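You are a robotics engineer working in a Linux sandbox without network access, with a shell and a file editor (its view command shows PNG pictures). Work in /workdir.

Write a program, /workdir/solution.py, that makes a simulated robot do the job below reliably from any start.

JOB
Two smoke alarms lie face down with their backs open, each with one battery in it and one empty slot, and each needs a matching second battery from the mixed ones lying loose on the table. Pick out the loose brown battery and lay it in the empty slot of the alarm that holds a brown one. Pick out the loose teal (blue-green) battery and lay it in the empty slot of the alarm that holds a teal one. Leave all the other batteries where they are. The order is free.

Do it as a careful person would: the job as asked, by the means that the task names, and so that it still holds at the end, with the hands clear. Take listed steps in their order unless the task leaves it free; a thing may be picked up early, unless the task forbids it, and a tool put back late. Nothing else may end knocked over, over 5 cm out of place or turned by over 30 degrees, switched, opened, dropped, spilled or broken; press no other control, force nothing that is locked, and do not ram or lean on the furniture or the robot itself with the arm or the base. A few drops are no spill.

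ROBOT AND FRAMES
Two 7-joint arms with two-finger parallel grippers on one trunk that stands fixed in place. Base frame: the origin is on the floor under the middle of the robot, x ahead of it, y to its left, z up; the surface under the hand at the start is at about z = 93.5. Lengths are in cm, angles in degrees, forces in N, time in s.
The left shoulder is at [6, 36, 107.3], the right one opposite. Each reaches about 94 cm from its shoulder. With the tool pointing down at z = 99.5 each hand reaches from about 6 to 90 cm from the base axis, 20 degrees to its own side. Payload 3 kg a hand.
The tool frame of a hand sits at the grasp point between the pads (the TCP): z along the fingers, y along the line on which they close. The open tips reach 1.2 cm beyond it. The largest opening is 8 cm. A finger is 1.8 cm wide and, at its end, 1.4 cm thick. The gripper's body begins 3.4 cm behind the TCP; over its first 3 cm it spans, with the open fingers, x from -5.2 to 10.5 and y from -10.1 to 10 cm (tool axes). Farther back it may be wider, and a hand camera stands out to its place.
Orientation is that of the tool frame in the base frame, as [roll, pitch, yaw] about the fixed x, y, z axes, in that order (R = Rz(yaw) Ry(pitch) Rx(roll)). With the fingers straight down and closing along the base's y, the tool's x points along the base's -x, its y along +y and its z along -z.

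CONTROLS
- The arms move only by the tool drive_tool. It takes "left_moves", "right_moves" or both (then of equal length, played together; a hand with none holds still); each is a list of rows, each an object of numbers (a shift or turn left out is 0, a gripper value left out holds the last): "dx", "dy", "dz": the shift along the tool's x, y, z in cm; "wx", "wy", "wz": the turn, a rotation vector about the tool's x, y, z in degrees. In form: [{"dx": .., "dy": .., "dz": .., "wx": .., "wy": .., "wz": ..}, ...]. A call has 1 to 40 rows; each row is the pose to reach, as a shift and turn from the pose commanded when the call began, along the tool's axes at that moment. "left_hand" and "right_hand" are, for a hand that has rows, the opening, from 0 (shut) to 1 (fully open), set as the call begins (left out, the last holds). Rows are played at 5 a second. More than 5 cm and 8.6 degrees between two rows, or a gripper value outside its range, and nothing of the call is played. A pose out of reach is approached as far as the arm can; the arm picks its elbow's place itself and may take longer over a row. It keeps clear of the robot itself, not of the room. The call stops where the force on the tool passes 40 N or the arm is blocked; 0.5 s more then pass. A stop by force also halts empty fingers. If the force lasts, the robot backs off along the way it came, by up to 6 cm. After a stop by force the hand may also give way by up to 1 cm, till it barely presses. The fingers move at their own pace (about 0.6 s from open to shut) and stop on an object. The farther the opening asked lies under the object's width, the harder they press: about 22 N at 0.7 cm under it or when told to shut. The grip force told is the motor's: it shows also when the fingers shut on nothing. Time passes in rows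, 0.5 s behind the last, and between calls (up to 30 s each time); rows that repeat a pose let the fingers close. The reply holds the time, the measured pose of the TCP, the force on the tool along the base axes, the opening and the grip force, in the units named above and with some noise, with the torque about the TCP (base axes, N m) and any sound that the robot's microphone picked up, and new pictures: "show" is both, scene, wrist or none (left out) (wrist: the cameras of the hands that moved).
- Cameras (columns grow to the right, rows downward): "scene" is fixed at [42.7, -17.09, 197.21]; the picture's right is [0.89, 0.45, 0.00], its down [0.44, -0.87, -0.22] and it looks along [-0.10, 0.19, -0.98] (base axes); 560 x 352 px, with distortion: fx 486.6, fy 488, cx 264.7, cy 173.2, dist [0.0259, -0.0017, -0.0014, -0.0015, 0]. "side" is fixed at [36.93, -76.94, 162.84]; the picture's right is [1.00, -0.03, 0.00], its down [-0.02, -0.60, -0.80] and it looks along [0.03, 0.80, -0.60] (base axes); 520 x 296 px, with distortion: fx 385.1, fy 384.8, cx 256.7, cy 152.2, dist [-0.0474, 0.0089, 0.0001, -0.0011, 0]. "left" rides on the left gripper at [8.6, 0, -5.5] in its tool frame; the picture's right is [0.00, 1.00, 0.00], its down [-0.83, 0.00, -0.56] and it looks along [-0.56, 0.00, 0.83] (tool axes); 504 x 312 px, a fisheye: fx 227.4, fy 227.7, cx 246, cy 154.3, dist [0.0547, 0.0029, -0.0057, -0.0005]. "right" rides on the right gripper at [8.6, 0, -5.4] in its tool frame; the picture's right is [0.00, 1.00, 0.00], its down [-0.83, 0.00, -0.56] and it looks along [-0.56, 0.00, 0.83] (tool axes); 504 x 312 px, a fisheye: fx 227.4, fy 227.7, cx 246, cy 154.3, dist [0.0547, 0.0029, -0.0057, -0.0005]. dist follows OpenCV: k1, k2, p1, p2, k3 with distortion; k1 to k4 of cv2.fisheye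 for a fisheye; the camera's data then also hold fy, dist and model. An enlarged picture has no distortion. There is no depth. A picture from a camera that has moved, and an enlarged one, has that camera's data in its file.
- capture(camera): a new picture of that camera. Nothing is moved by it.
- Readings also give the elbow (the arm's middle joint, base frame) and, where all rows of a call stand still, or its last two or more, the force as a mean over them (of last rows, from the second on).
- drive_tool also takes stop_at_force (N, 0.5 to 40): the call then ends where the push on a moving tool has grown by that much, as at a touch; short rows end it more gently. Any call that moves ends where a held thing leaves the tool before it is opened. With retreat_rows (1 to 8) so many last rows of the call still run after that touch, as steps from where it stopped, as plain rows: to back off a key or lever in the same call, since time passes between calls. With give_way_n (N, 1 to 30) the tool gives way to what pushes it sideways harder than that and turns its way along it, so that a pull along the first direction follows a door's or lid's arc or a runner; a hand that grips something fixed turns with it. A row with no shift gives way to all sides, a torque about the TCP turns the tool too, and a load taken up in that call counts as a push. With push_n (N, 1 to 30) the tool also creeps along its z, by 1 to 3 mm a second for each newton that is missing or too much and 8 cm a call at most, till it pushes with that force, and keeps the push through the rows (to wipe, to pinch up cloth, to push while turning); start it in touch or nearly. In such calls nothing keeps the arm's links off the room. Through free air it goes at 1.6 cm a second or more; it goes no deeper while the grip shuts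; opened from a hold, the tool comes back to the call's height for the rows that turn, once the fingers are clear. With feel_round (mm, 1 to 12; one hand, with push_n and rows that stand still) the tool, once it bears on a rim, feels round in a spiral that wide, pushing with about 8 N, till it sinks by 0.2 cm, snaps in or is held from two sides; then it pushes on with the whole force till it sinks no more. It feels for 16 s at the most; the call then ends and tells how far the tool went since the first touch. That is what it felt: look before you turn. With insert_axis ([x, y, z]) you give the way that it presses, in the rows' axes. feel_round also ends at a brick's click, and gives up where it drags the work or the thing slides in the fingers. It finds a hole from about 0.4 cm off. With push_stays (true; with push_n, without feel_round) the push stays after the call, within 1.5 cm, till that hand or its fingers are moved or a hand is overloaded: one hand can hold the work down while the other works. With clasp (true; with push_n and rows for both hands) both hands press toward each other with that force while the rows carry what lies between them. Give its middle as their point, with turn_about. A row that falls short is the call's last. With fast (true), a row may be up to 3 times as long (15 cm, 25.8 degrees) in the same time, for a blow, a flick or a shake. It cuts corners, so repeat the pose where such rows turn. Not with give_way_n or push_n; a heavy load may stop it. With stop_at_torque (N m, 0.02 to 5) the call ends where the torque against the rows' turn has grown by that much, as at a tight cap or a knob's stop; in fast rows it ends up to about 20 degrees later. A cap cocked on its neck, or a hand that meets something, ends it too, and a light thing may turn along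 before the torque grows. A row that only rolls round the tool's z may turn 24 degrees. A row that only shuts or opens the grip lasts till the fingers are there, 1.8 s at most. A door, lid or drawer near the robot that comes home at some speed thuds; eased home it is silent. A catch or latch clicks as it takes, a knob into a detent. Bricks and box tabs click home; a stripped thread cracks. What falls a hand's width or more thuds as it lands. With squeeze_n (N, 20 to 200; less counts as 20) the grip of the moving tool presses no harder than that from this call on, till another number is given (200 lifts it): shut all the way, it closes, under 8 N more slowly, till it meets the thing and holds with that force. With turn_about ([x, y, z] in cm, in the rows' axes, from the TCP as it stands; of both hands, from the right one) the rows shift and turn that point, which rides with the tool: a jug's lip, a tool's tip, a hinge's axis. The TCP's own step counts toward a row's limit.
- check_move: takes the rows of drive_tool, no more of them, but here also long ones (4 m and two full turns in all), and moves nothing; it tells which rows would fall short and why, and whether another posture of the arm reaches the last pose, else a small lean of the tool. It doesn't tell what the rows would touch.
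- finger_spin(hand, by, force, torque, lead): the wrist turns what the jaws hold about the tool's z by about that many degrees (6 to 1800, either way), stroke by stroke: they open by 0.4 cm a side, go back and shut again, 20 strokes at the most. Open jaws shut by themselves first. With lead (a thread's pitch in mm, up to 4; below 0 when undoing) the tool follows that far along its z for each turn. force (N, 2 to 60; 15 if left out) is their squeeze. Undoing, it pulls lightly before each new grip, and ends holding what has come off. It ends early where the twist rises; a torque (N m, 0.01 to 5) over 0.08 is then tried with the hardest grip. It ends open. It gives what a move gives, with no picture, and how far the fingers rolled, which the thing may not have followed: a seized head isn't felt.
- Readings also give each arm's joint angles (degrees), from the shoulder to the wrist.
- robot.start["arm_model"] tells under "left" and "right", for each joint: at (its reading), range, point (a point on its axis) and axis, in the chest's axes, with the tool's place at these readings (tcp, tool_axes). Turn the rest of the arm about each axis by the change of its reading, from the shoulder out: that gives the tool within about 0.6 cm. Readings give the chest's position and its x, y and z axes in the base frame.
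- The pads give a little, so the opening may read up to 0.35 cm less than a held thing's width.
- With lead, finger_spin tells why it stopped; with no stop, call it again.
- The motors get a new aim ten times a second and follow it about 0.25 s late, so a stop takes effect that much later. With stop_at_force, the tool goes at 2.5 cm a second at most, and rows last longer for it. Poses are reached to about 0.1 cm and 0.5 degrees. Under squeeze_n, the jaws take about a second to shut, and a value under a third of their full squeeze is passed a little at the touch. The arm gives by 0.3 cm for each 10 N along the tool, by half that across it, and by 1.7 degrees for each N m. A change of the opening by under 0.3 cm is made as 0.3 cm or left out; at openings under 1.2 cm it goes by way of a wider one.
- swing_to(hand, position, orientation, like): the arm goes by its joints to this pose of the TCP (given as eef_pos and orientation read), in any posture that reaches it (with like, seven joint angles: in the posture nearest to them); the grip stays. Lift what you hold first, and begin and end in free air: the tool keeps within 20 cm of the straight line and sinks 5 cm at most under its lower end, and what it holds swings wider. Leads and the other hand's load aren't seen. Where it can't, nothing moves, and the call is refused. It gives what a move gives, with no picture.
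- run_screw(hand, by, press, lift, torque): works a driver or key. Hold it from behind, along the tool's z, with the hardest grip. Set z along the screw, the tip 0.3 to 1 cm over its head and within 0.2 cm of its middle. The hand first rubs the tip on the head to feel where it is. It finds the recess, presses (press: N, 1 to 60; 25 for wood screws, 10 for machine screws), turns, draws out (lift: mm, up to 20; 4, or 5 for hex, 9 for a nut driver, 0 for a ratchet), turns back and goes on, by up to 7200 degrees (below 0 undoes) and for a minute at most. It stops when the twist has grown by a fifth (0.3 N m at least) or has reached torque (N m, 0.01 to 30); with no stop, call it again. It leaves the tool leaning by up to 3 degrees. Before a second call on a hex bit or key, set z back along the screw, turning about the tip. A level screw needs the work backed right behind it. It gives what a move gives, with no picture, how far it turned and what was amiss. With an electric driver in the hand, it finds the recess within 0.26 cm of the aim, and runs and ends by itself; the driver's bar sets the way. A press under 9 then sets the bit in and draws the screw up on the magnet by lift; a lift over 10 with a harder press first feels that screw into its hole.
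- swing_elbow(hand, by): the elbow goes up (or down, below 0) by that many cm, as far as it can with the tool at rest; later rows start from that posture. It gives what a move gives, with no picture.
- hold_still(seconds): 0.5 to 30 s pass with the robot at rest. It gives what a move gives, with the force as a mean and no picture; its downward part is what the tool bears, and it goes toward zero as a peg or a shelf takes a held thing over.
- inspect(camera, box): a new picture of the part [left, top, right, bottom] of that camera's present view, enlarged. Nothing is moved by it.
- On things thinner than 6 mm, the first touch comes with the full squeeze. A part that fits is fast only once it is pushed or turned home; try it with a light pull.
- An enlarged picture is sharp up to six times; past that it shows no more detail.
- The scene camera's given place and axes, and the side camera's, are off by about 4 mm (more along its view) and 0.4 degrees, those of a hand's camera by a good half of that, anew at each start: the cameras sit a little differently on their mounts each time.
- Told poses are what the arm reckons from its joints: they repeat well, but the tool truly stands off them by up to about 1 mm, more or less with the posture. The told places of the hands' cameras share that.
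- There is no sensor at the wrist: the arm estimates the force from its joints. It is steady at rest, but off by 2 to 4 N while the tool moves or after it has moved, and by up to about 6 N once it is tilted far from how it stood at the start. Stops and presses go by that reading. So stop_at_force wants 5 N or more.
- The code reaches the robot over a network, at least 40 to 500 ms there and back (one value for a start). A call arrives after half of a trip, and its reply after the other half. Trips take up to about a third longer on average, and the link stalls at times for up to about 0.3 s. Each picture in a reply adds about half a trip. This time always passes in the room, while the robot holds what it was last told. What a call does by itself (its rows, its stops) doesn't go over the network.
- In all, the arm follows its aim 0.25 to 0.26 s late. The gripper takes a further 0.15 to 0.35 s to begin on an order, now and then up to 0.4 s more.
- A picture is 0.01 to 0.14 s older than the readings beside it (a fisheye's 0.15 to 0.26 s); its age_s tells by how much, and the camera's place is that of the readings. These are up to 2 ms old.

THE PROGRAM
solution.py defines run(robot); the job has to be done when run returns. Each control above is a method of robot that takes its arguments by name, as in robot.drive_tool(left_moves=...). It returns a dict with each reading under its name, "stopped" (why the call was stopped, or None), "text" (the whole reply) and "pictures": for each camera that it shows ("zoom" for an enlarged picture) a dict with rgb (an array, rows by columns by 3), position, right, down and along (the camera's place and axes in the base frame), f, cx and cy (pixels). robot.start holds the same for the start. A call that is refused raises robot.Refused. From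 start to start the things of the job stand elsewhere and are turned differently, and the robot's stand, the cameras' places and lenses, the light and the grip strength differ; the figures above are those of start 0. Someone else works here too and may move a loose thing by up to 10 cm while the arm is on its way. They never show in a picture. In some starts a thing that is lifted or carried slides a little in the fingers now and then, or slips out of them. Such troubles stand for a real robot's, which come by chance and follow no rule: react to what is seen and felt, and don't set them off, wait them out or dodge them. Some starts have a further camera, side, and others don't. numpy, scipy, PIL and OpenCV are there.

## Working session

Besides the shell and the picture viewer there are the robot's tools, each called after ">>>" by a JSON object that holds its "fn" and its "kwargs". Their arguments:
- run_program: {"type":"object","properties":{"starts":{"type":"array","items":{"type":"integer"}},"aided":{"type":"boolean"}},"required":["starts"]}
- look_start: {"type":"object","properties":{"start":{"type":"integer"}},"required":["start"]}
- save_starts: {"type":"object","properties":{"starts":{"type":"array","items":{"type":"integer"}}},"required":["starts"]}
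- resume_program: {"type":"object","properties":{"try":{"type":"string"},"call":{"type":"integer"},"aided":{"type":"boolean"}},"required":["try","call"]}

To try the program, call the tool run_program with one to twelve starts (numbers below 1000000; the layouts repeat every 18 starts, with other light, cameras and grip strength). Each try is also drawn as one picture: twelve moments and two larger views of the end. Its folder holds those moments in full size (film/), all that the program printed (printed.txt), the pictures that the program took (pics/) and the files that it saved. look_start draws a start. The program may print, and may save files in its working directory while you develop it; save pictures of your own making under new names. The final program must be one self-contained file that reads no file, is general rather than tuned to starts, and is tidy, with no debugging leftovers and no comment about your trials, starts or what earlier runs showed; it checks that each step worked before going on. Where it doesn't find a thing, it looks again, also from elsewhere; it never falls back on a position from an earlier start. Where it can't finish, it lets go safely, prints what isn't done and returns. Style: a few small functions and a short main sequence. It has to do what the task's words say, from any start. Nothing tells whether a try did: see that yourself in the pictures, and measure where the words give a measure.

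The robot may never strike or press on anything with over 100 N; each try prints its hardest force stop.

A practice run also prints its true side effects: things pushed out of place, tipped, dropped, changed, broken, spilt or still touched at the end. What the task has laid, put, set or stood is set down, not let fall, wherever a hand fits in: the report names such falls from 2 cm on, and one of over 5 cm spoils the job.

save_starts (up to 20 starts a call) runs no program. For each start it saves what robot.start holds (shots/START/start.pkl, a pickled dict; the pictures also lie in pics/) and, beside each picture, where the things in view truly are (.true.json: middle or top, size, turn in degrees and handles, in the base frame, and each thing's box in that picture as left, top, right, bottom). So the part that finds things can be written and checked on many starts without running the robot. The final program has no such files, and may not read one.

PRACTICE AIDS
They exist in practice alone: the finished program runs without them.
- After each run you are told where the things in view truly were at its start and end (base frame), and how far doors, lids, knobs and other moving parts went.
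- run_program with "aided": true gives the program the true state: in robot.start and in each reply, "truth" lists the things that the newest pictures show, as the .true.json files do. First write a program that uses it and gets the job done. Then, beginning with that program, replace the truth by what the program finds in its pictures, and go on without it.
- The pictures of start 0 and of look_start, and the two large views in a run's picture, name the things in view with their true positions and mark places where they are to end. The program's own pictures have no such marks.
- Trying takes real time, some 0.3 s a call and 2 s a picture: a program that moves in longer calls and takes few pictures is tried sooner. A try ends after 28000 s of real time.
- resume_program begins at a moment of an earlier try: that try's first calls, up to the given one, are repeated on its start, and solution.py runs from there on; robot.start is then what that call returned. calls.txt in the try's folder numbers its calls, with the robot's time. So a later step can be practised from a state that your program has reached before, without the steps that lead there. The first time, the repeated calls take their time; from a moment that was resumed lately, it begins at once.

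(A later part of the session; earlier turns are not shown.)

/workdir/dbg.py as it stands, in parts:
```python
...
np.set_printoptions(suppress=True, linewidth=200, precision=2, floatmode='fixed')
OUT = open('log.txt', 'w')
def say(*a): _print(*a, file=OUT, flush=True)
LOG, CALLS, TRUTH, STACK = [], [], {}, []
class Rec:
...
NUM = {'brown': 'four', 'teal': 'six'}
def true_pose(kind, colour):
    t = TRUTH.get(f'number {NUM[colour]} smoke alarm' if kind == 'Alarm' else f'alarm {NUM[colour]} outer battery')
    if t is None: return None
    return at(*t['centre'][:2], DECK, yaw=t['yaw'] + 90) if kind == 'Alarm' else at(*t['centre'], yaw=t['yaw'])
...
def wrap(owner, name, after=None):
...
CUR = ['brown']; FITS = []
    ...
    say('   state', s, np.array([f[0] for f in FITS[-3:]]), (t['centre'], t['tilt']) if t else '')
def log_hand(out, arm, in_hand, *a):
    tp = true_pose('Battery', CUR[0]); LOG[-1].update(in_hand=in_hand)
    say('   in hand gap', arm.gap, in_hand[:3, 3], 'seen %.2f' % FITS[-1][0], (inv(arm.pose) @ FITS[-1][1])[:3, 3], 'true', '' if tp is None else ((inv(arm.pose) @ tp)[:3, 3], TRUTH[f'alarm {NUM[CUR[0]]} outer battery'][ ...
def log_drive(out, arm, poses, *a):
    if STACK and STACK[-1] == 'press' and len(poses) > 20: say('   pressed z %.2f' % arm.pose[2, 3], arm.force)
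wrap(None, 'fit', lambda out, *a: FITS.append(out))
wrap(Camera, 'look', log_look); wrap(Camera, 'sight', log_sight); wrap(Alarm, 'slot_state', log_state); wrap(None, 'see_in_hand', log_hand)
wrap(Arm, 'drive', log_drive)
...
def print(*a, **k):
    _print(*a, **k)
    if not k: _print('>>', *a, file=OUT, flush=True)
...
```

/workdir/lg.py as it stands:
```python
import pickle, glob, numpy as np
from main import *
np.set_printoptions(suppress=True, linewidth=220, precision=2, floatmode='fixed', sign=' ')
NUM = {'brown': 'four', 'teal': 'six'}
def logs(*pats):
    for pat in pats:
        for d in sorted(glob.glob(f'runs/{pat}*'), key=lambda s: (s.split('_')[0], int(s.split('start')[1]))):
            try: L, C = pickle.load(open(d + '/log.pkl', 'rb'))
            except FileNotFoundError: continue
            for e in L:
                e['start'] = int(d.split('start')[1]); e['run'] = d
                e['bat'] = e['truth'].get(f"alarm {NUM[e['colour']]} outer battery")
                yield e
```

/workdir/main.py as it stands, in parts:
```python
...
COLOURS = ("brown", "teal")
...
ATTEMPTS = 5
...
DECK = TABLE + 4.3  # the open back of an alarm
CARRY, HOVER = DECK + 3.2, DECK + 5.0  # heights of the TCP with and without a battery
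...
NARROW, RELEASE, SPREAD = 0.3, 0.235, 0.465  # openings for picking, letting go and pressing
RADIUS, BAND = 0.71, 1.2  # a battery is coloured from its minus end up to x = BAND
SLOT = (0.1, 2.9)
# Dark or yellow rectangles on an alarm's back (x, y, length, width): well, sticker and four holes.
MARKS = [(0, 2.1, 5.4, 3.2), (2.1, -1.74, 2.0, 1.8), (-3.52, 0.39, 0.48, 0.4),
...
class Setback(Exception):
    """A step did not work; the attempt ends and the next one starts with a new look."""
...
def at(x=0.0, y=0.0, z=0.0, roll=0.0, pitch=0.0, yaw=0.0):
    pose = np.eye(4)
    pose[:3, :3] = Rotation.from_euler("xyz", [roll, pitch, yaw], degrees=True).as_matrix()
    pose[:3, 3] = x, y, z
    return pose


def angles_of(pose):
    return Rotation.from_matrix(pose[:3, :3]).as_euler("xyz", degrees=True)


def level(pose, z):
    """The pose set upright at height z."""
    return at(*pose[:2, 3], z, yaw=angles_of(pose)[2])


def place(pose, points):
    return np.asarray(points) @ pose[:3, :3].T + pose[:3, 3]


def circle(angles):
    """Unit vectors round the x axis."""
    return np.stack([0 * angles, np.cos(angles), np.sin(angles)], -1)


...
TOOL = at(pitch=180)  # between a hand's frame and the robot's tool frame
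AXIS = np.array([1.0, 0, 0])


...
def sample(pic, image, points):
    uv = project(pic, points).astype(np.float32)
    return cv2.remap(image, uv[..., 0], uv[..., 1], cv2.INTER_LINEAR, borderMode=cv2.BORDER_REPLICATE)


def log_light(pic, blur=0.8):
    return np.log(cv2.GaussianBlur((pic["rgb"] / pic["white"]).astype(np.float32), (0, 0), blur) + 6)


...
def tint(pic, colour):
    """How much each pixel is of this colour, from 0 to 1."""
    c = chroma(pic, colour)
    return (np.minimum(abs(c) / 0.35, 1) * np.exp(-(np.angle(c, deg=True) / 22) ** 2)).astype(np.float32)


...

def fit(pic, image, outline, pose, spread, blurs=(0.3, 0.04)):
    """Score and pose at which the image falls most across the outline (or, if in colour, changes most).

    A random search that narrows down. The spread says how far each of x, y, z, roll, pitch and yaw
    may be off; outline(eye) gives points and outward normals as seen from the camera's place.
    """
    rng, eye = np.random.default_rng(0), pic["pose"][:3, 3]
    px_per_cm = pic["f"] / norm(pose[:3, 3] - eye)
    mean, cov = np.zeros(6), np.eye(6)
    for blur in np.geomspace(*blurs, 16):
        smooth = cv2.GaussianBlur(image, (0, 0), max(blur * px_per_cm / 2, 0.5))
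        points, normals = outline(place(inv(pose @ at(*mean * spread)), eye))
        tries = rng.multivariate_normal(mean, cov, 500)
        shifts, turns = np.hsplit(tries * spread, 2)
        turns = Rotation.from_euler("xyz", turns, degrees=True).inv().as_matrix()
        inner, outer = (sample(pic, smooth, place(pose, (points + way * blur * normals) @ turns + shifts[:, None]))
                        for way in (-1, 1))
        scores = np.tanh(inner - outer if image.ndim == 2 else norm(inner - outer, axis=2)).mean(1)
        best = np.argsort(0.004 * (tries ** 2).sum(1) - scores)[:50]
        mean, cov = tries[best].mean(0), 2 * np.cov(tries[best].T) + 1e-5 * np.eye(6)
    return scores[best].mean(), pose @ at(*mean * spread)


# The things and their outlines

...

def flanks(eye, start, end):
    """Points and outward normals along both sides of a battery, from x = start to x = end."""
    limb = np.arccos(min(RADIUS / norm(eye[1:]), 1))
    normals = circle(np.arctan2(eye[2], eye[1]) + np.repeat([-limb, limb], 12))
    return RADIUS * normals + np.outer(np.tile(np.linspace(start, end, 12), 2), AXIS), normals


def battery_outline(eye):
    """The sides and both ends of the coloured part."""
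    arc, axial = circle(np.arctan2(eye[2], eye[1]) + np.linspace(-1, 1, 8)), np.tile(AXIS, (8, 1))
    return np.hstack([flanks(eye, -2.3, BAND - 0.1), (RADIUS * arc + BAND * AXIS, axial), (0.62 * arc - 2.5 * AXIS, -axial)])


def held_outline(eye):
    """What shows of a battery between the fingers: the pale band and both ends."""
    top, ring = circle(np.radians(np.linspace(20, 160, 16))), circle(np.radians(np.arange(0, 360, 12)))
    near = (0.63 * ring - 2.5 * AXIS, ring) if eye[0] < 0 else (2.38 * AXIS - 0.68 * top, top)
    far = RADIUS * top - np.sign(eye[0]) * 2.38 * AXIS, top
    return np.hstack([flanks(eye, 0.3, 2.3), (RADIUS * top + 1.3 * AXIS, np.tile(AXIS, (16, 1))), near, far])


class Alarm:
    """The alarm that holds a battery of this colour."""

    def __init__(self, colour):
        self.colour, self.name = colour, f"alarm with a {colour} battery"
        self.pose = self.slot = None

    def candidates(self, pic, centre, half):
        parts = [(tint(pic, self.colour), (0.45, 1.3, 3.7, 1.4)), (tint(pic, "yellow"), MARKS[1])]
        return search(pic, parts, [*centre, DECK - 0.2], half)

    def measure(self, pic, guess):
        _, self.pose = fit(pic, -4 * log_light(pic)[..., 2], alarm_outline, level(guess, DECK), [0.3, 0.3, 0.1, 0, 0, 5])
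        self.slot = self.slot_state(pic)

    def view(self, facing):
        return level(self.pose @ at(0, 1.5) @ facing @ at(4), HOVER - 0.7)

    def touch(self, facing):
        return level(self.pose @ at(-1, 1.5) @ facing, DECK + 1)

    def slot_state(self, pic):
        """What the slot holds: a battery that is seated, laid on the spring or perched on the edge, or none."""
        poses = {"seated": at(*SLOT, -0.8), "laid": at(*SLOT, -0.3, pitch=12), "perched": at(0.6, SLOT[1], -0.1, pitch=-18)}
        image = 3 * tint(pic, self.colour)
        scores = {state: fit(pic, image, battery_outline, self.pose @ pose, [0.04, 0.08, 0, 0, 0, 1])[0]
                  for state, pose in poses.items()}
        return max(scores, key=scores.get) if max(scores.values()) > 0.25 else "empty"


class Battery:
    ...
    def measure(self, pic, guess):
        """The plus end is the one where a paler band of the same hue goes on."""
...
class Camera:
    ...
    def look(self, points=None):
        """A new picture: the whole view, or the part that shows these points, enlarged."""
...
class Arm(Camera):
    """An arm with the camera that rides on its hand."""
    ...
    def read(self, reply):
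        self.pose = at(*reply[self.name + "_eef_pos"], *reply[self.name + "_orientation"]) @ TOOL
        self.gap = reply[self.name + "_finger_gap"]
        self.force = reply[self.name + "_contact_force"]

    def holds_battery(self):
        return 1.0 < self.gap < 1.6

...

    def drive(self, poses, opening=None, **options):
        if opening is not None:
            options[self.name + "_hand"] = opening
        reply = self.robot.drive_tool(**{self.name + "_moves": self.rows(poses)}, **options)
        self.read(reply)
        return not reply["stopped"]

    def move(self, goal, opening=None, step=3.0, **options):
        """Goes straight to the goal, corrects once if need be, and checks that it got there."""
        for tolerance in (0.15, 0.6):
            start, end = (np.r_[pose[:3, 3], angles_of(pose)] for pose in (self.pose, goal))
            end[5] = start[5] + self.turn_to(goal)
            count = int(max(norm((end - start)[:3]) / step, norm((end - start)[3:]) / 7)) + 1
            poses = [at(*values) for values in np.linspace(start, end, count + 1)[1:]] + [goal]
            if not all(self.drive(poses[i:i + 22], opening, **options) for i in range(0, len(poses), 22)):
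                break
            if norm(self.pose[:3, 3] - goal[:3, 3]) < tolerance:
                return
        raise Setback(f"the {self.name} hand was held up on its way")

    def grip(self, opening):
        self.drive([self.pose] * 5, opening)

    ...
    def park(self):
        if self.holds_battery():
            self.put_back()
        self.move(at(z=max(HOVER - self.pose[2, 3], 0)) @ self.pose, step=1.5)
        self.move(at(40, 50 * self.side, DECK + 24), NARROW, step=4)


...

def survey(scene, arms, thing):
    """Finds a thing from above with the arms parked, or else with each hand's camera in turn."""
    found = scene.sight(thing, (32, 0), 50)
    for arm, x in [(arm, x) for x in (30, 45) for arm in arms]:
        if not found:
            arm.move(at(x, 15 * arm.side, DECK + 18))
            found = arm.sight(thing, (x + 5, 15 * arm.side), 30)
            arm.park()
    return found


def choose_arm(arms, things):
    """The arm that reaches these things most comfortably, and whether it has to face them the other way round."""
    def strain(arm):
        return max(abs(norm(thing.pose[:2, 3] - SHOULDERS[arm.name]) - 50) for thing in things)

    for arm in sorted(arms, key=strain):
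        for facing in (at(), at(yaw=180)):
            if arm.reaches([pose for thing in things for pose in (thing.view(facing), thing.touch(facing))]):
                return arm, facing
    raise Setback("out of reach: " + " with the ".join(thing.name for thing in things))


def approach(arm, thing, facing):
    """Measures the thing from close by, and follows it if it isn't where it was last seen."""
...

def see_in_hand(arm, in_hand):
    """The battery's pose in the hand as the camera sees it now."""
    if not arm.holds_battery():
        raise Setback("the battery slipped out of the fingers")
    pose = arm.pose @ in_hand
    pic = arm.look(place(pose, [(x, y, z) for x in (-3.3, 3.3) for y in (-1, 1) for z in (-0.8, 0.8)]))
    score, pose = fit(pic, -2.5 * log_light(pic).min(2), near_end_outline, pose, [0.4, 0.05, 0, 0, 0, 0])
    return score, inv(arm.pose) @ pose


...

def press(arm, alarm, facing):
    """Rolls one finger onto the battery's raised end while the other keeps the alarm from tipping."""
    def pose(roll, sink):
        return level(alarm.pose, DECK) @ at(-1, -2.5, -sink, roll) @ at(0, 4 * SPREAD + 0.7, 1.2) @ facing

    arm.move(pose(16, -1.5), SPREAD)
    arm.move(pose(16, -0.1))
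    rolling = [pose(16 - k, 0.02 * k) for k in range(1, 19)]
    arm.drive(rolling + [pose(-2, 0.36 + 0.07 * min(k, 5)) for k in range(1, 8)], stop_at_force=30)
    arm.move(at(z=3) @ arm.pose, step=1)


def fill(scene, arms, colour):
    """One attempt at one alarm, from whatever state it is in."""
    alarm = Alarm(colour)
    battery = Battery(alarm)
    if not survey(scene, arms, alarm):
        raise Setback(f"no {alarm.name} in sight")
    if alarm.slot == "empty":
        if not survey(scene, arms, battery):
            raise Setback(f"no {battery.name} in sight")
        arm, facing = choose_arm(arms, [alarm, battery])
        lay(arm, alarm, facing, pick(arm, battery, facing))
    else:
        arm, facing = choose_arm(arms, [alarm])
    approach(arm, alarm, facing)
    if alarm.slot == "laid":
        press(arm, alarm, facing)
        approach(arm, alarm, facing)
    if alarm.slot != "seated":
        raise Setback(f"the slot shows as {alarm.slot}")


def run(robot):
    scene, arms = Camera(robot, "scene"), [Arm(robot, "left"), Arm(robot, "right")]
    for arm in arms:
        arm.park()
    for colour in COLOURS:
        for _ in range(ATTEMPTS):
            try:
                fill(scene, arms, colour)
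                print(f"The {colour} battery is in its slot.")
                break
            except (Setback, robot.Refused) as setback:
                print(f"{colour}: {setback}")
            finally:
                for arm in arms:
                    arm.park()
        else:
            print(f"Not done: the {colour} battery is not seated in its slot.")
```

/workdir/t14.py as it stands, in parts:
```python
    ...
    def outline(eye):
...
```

```bash
cd /workdir && cat > t20.py <<'E'
from lg import *
from multiprocessing import Pool
cv2.setNumThreads(1)
A=[e for e in logs('012') if 'in_hand' in e and e['stack'][-2]=='lay']
A=[e for i,e in enumerate(A) if i%3!=1]+[e for e in logs('013') if 'in_hand' in e]
PAIRS=list(zip(A[::2],A[1::2]))
def surface(way):
    top=RADIUS*circle(np.radians(np.linspace(40,140,9)))[:,None]+np.outer(np.linspace(-2.35,2.35,40),AXIS)
    disc=circle(np.radians(np.arange(0,360,24)))[:,None]*np.linspace(0.1,0.7,7)[:,None]+way*2.47*AXIS
    return np.vstack([top.reshape(-1,3),disc.reshape(-1,3)])
def ncc_fit(ref,rpose,pic,pose,spread,blurs,mode,n=300):
    rng=np.random.default_rng(0); eye=pic['pose'][:3,3]
    pts=surface(np.sign(place(inv(pose),eye)[0]))
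    def img(p,blur):
        k=p['f']/norm(pose[:3,3]-eye); L=log_light(p)
        if mode&1: L=(3*L-2*L.mean(2,keepdims=True)).astype(np.float32)
        S=cv2.GaussianBlur(L,(0,0),blur*k/2)
        if mode&2: S=S-cv2.GaussianBlur(L,(0,0),blur*k*2)
        return S
    def unit(v):
        v=v-v.mean(1,keepdims=True); v=v.reshape(len(v),-1); return v/norm(v,axis=1,keepdims=True)
    mean,cov=np.zeros(6),np.eye(6)
    for blur in np.geomspace(*blurs,12):
        t=unit(sample(ref,img(ref,blur),place(rpose,pts)[None]))[0]
        tries=rng.multivariate_normal(mean,cov,n)
        shifts,turns=np.hsplit(tries*spread,2)
        turns=Rotation.from_euler('xyz',turns,degrees=True).inv().as_matrix()
        scores=unit(sample(pic,img(pic,blur),place(pose,pts@turns+shifts[:,None])))@t
        best=np.argsort(0.004*(tries**2).sum(1)-scores)[:n//10]
        mean,cov=tries[best].mean(0),2*np.cov(tries[best].T)+1e-5*np.eye(6)
    return scores[best].mean(),pose@at(*mean*spread)
def job(a):
    spread,blurs,mode,slide=a
    R=[];rng=np.random.default_rng(0)
    for r,e in PAIRS:
        nom=e['hand']@e['in_hand']; b=e['bat']; fl=e['in_hand'][0,3]>0
        true=at(*b['centre'],pitch=b['tilt'],yaw=angles_of(nom)[2]) if b else nom@at(pitch=1.2)
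        S=at(-0.9)@at(slide*rng.uniform(-.4,.4),0,-slide*rng.uniform(0,.4),pitch=slide*rng.uniform(-5,18))@at(0.9)
        start=nom@inv(S)
        sc,p=ncc_fit(r['pic'],r['hand']@r['in_hand'],e['pic'],start,spread,blurs,mode)
        d=at(pitch=20)@inv(p)@true; d0=at(pitch=20)@inv(start)@true
        R.append([sc,d[0,3],d[2,3]-0,angles_of(d)[1]-20,fl,d0[0,3]])
    r=np.array(R); return '%s %d min %.2f med %s std %s max %s bad %d (uncomp %d)'%(a,len(r),r[:,0].min(),np.median(r,0)[:4],r.std(0)[1:4],abs(r).max(0)[1:4],((abs(r[:,1]-.07)>.35)|(abs(r[:,3])>8)).sum(),(abs(r[:,5]-.07)>.35).sum())
if __name__=='__main__':
    J=[([0.3,0.03,0.2,0,7,0],bl,m,sl) for bl in ((0.3,0.05),) for m in (0,1,2,3) for sl in (0,1)]
    with Pool(2) as P:
        for s in P.map(job,J): print(s)
E
time python t20.py
```

```text
([0.3, 0.03, 0.2, 0, 7, 0], (0.3, 0.05), 0, 0) 36 min 0.70 med [ 0.91  0.02 -0.04  1.05] std [ 0.07  0.06  1.42] max [ 0.26  0.14  4.61] bad 0 (uncomp 0)
([0.3, 0.03, 0.2, 0, 7, 0], (0.3, 0.05), 0, 1) 36 min 0.70 med [ 0.91  0.08 -0.19  1.21] std [ 0.15  0.14  2.28] max [ 0.41  0.49  7.87] bad 0 (uncomp 9)
([0.3, 0.03, 0.2, 0, 7, 0], (0.3, 0.05), 1, 0) 36 min 0.75 med [ 0.91  0.01 -0.02  1.22] std [ 0.08  0.06  1.46] max [ 0.29  0.13  4.89] bad 0 (uncomp 0)
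([0.3, 0.03, 0.2, 0, 7, 0], (0.3, 0.05), 1, 1) 36 min 0.75 med [ 0.91  0.09 -0.19  1.47] std [ 0.14  0.14  2.14] max [ 0.38  0.50  5.59] bad 0 (uncomp 9)
([0.3, 0.03, 0.2, 0, 7, 0], (0.3, 0.05), 2, 0) 36 min 0.62 med [ 0.81  0.02  0.02  0.66] std [ 0.07  0.07  1.42] max [ 0.22  0.25  6.04] bad 0 (uncomp 0)
([0.3, 0.03, 0.2, 0, 7, 0], (0.3, 0.05), 2, 1) 36 min 0.61 med [ 0.80  0.05 -0.02  0.58] std [ 0.06  0.09  1.40] max [ 0.19  0.26  6.01] bad 0 (uncomp 9)
([0.3, 0.03, 0.2, 0, 7, 0], (0.3, 0.05), 3, 0) 36 min 0.61 med [ 0.80  0.01  0.02  0.68] std [ 0.07  0.06  1.40] max [ 0.24  0.25  5.94] bad 0 (uncomp 0)
([0.3, 0.03, 0.2, 0, 7, 0], (0.3, 0.05), 3, 1) 36 min 0.63 med [ 0.80  0.04 -0.02  0.69] std [ 0.06  0.09  1.48] max [ 0.21  0.26  6.12] bad 0 (uncomp 9)
real	2m5.955s
user	3m59.918s
sys	0m7.597s
```

```bash
cd /workdir && python - <<'E'
s=open('main.py').read()
def rep(a,b):
    global s
    assert s.count(a)==1,(s.count(a),a)
    s=s.replace(a,b)
def between(a,b,new):
    global s
    i=s.index(a); j=s.index(b,i); s=s[:i]+new+s[j:]
between('def fit(','# The things and their outlines','''def soften(pic, image, pose, blur):
    """The image without details smaller than blur (cm) at the distance of the pose."""
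    px_per_cm = pic["f"] / norm((pose - pic["pose"])[:3, 3])
    return cv2.GaussianBlur(image, (0, 0), max(blur * px_per_cm / 2, 0.5))


def refine(score, pose, spread, blurs):
    """The best score and pose nearby, by a random search that narrows down from coarse to fine.

    The spread says how far each of x, y, z, roll, pitch and yaw may be off. score(placed, blur) rates
    all tries at once, where placed(points) puts the thing's points where each try has them.
    """
    rng, mean, cov = np.random.default_rng(0), np.zeros(6), np.eye(6)
    for blur in np.geomspace(*blurs, 16):
        tries = rng.multivariate_normal(mean, cov, 500)
        shifts, turns = np.hsplit(tries * spread, 2)
        turns = Rotation.from_euler("xyz", turns, degrees=True).inv().as_matrix()
        scores = score(lambda points: place(pose, points @ turns + shifts[:, None]), blur)
        best = np.argsort(0.004 * (tries ** 2).sum(1) - scores)[:50]
        mean, cov = tries[best].mean(0), 2 * np.cov(tries[best].T) + 1e-5 * np.eye(6)
    return scores[best].mean(), pose @ at(*mean * spread)


def fit(pic, image, outline, pose, spread, blurs=(0.3, 0.04)):
    """Score and pose at which the image is highest inside the outline and lowest outside it."""
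    points, normals = outline(place(inv(pose), pic["pose"][:3, 3]))

    def score(placed, blur):
        soft = soften(pic, image, pose, blur)
        inner, outer = (sample(pic, soft, placed(points + way * blur * normals)) for way in (-1, 1))
        return np.tanh(inner - outer).mean(1)

    return refine(score, pose, spread, blurs)


def track(before, was, now, pose, points):
    """Score and pose at which a held thing's points look now as they did in the picture before."""
    def pattern(pic, where, spots, blur):
        grey = log_light(pic).mean(2)
        values = sample(pic, soften(pic, grey, where, blur) - soften(pic, grey, where, 4 * blur), spots)
        values -= values.mean(1, keepdims=True)
        return values / norm(values, axis=1, keepdims=True)

    def score(placed, blur):
        return pattern(now, pose, placed(points), blur) @ pattern(before, was, place(was, [points]), blur)[0]

    return refine(score, pose, [0.3, 0.03, 0.2, 0, 7, 0], (0.3, 0.05))


''')
between('def flanks(','class Alarm','''def battery_outline(eye):
    """The sides and both ends of the coloured part."""
    facing, limb = np.arctan2(eye[2], eye[1]), np.arccos(min(RADIUS / norm(eye[1:]), 1))
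    sides, arc = circle(facing + np.repeat([-limb, limb], 14)), circle(facing + np.linspace(-1, 1, 9))
    along = np.outer(np.tile(np.linspace(-2.3, BAND - 0.1, 14), 2), AXIS)
    return (np.vstack([RADIUS * sides + along, RADIUS * arc + BAND * AXIS, 0.62 * arc - 2.5 * AXIS]),
            np.vstack([sides, np.tile(AXIS, (9, 1)), np.tile(-AXIS, (9, 1))]))


def battery_surface(end):
    """Points on a battery's upper side and on one of its ends (1 or -1)."""
    top = RADIUS * circle(np.radians(np.linspace(40, 140, 9)))[:, None] + np.outer(np.linspace(-2.35, 2.35, 40), AXIS)
    disc = circle(np.radians(np.arange(0, 360, 24)))[:, None] * np.linspace(0.1, 0.7, 7)[:, None] + end * 2.47 * AXIS
    return np.vstack([*top, *disc])


''')
rep('''        poses = {"seated": at(*SLOT, -0.8), "laid": at(*SLOT, -0.3, pitch=12), "perched": at(0.6, SLOT[1], -0.1, pitch=-18)}
        image = 3 * tint(pic, self.colour)
        scores = {state: fit(pic, image, battery_outline, self.pose @ pose, [0.04, 0.08, 0, 0, 0, 1])[0]
                  for state, pose in poses.items()}
''','''        poses = {"seated": at(0, 0, -0.8), "laid": at(0, 0, -0.3, pitch=12), "perched": at(0.45, 0, -0.1, pitch=-18)}
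        image, slot = 3 * tint(pic, self.colour), self.pose @ SLOT
        scores = {state: fit(pic, image, battery_outline, slot @ pose, [0.04, 0.08, 0, 0, 0, 1], (0.2, 0.1))[0]
                  for state, pose in poses.items()}
''')
rep("SLOT = (0.1, 2.9)\n","")
rep('''AXIS = np.array([1.0, 0, 0])
''','''SLOT = at(0.17, 2.87)  # in an alarm's frame
AXIS = np.array([1.0, 0, 0])
''')
rep('''    for arm in sorted(arms, key=strain):
        for facing in (at(), at(yaw=180)):
''','''    for facing in (at(), at(yaw=180)):
        for arm in sorted(arms, key=strain):
''')
between('def see_in_hand(','def press(','''def look_at_held(arm, in_hand):
    """A picture of the battery in the hand, and the pose where it should be."""
    if not arm.holds_battery():
        raise Setback("the battery slipped out of the fingers")
    pose = arm.pose @ in_hand
    return arm.look(place(pose, [(x, y, z) for x in (-3.3, 3.3) for y in (-1, 1) for z in (-0.8, 0.8)])), pose


def lay(arm, alarm, facing, in_hand):
    """Carries the battery over and lets it go just above the slot, plus end first, allowing for any slide."""
    def release(lift):
        goal = alarm.pose @ SLOT @ at(pitch=20) @ inv(in_hand)
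        goal[2, 3] = DECK + 1.98 + lift
        return goal

    as_picked = look_at_held(arm, in_hand)
    arm.move(level(arm.pose, CARRY), step=1.5)
    approach(arm, alarm, facing)
    for lift in (1.5, 1.0):
        arm.move(release(lift), step=2)
        score, pose = track(*as_picked, *look_at_held(arm, in_hand), battery_surface(-facing[0, 0]))
        in_hand = inv(arm.pose) @ pose
        if score < 0.45 or abs(angles_of(in_hand)[1]) > 22:
            raise Setback("the battery has slid too far in the fingers")
    arm.move(release(0))
    arm.grip(RELEASE)
    arm.move(release(2))


''')
open('main.py','w').write(s)
E
cat > t21.py <<'E'
from lg import *
import time
A=[e for e in logs('012') if 'in_hand' in e and e['stack'][-2]=='lay']
A=[e for i,e in enumerate(A) if i%3!=1]+[e for e in logs('013') if 'in_hand' in e]
for slide in (0,1):
    R=[];rng=np.random.default_rng(0); t=time.process_time()
    for r,e in zip(A[::2],A[1::2]):
        nom=e['hand']@e['in_hand']; b=e['bat']
        true=at(*b['centre'],pitch=b['tilt'],yaw=angles_of(nom)[2]) if b else nom@at(pitch=1.2)
        S=at(-0.9)@at(slide*rng.uniform(-.5,.5),0,-slide*rng.uniform(0,.4),pitch=slide*rng.uniform(-8,20))@at(0.9)
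        sc,p=track(r['pic'],r['hand']@r['in_hand'],e['pic'],nom@inv(S),battery_surface(-np.sign(e['in_hand'][0,3])))
        d=at(pitch=20)@inv(p)@true; R.append([sc,d[0,3],d[2,3],angles_of(d)[1]-20,d[1,3]])
    r=np.array(R); print(r[:,0].min(),np.median(r,0),r.std(0),abs(r).max(0),'only truth',abs(r[:16]).max(0),(time.process_time()-t)/36)
import main
S=[e for e in logs('012','013') if e.get('state')]
res={}
for e in S:
    al=Alarm(e['colour']); F=[]; f0=main.fit
    main.fit=lambda *a: (F.append(f0(*a)),F[-1])[1]
    al.measure(e['pic'],e['alarm']@at(0.15,-0.15,yaw=3)); main.fit=f0
    d=inv(e['alarm'])@al.pose
    res.setdefault((e['cam']=='scene',e['state'],al.slot),[]).append([f[0] for f in F[1:]]+[norm(d[:2,3])])
for k,v in res.items():
    v=np.array(v); i={'seated':0,'laid':1}.get(k[1],0); print(k,len(v),'min',v.min(0),'max',v.max(0),'margin',(v[:,[i]]-v[:,:3]).min(0))
E
python t21.py
```

```text
0.605780839920044 [ 0.81  0.01  0.02  0.83 -0.00] [ 0.08  0.06  0.07  1.37  0.02] [ 0.90  0.21  0.23  5.78  0.07] only truth [ 0.89  0.21  0.20  1.10  0.07] 0.8619463707222222
0.5939247012138367 [ 0.81  0.05 -0.03  0.59 -0.00] [ 0.08  0.07  0.08  1.39  0.02] [ 0.90  0.17  0.25  5.99  0.07] only truth [ 0.89  0.17  0.16  1.61  0.07] 0.7971932742222222
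(True, 'empty', 'empty') 36 min [-0.00 -0.02 -0.00  0.00] max [ 0.00  0.00  0.11  0.05] margin [ 0.00 -0.00 -0.11]
(False, 'empty', 'empty') 36 min [-0.00 -0.03 -0.01  0.00] max [ 0.01  0.00  0.02  0.04] margin [ 0.00 -0.00 -0.01]
(False, 'laid', 'laid') 35 min [ 0.46  0.67  0.37  0.00] max [ 0.85  0.89  0.64  0.08] margin [ 0.01  0.00  0.20]
(False, 'seated', 'seated') 36 min [ 0.55  0.20  0.25  0.00] max [ 0.83  0.67  0.57  0.07] margin [ 0.00  0.16  0.10]
(False, 'laid', 'seated') 1 min [ 0.82  0.82  0.55  0.00] max [ 0.82  0.82  0.55  0.00] margin [-0.00  0.00  0.27]
```

```bash
cd /workdir && python - <<'E'
s=open('main.py').read()
def rep(a,b):
    global s
    assert s.count(a)==1,(s.count(a),a)
    s=s.replace(a,b)
def between(a,b,new):
    global s
    i=s.index(a); j=s.index(b,i) if b else len(s); s=s[:i]+new+s[j:]
rep("facing @ at(4), HOVER - 0.7)","facing @ at(3), HOVER - 0.7)")
rep('''        return max(scores, key=scores.get) if max''','''        scores["laid"] += 0.06  # in doubt it gets pressed
        return max(scores, key=scores.get) if max''')
rep('''        self.force = reply[self.name + "_contact_force"]
''','')
rep('''        self.read(reply)
        return not reply["stopped"]
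''','''        self.read(reply)
        return reply["stopped"]
''')
rep('''    def drive(self, poses, opening=None, **options):
''','''    def drive(self, poses, opening=None, **options):
        """Goes through the poses; returns why it was stopped, if it was."""
''')
rep('''            if not all(self.drive(poses[i:i + 22], opening, **options) for i in range(0, len(poses), 22)):
                break
''','''            for i in range(0, len(poses), 22):
                if stopped := self.drive(poses[i:i + 22], opening, **options):
                    raise Setback(stopped)
''')
rep('''hand was held up on its way")''','''hand fell short of its goal")''')
rep('''    """One attempt at one alarm, from whatever state it is in."""
    alarm = Alarm(colour)
''','''    """One attempt at one alarm, from whatever state it is in."""
    clear_hands(arms)
    alarm = Alarm(colour)
''')
rep('''def survey(''','''def clear_hands(arms):
    for arm in arms:
        arm.park()


def survey(''')
between('def run(robot)',None,'''def persist(robot, step, *arguments):
    """Tries a step several times; whether it worked in the end."""
    for _ in range(ATTEMPTS):
        try:
            step(*arguments)
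            return True
        except (Setback, robot.Refused) as setback:
            print(f"Setback: {setback}")
    return False


def run(robot):
    scene, arms = Camera(robot, "scene"), [Arm(robot, "left"), Arm(robot, "right")]
    for colour in COLOURS:
        if persist(robot, fill, scene, arms, colour):
            print(f"The {colour} battery is in its slot.")
        else:
            print(f"Not done: the {colour} battery is not seated in its slot.")
    if not persist(robot, clear_hands, arms):
        print("Not done: the hands are not clear.")
''')
open('main.py','w').write(s)
s=open('dbg.py').read()
between('def log_hand','def log_drive','''def log_hand(out, arm, in_hand, *a):
    LOG[-1].update(in_hand=in_hand); HAND[:] = [arm]
def log_track(out, *a):
    arm = HAND[0]; tp = true_pose('Battery', CUR[0]); p = inv(arm.pose) @ out[1]
    say('   in hand gap', arm.gap, 'seen %.2f' % out[0], p[:3, 3], 'pitch %.1f' % angles_of(p)[1], '' if tp is None else 'true %s %.1f' % ((inv(arm.pose) @ tp)[:3, 3], TRUTH[f'alarm {NUM[CUR[0]]} outer battery']['tilt'] - abs(angles_of(arm.pose)[1])))
HAND = []
''')
rep("wrap(None, 'see_in_hand', log_hand)","wrap(None, 'look_at_held', log_hand); wrap(None, 'track', log_track)")
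rep("arm.force)","CALLS[-1][2][arm.name + '_contact_force'])")
rep("OUT = open('log.txt', 'w')","OUT = open('log.txt', 'w')\nimport os; OUT.write(os.getcwd() + '\\n')")
open('dbg.py','w').write(s)
E
cat main.py dbg.py > solution.py && python -c "import solution"; awk 'length>120' main.py
```

```text
        _, self.pose = fit(pic, -4 * log_light(pic)[..., 2], alarm_outline, level(guess, DECK), [0.3, 0.3, 0.1, 0, 0, 5])
```

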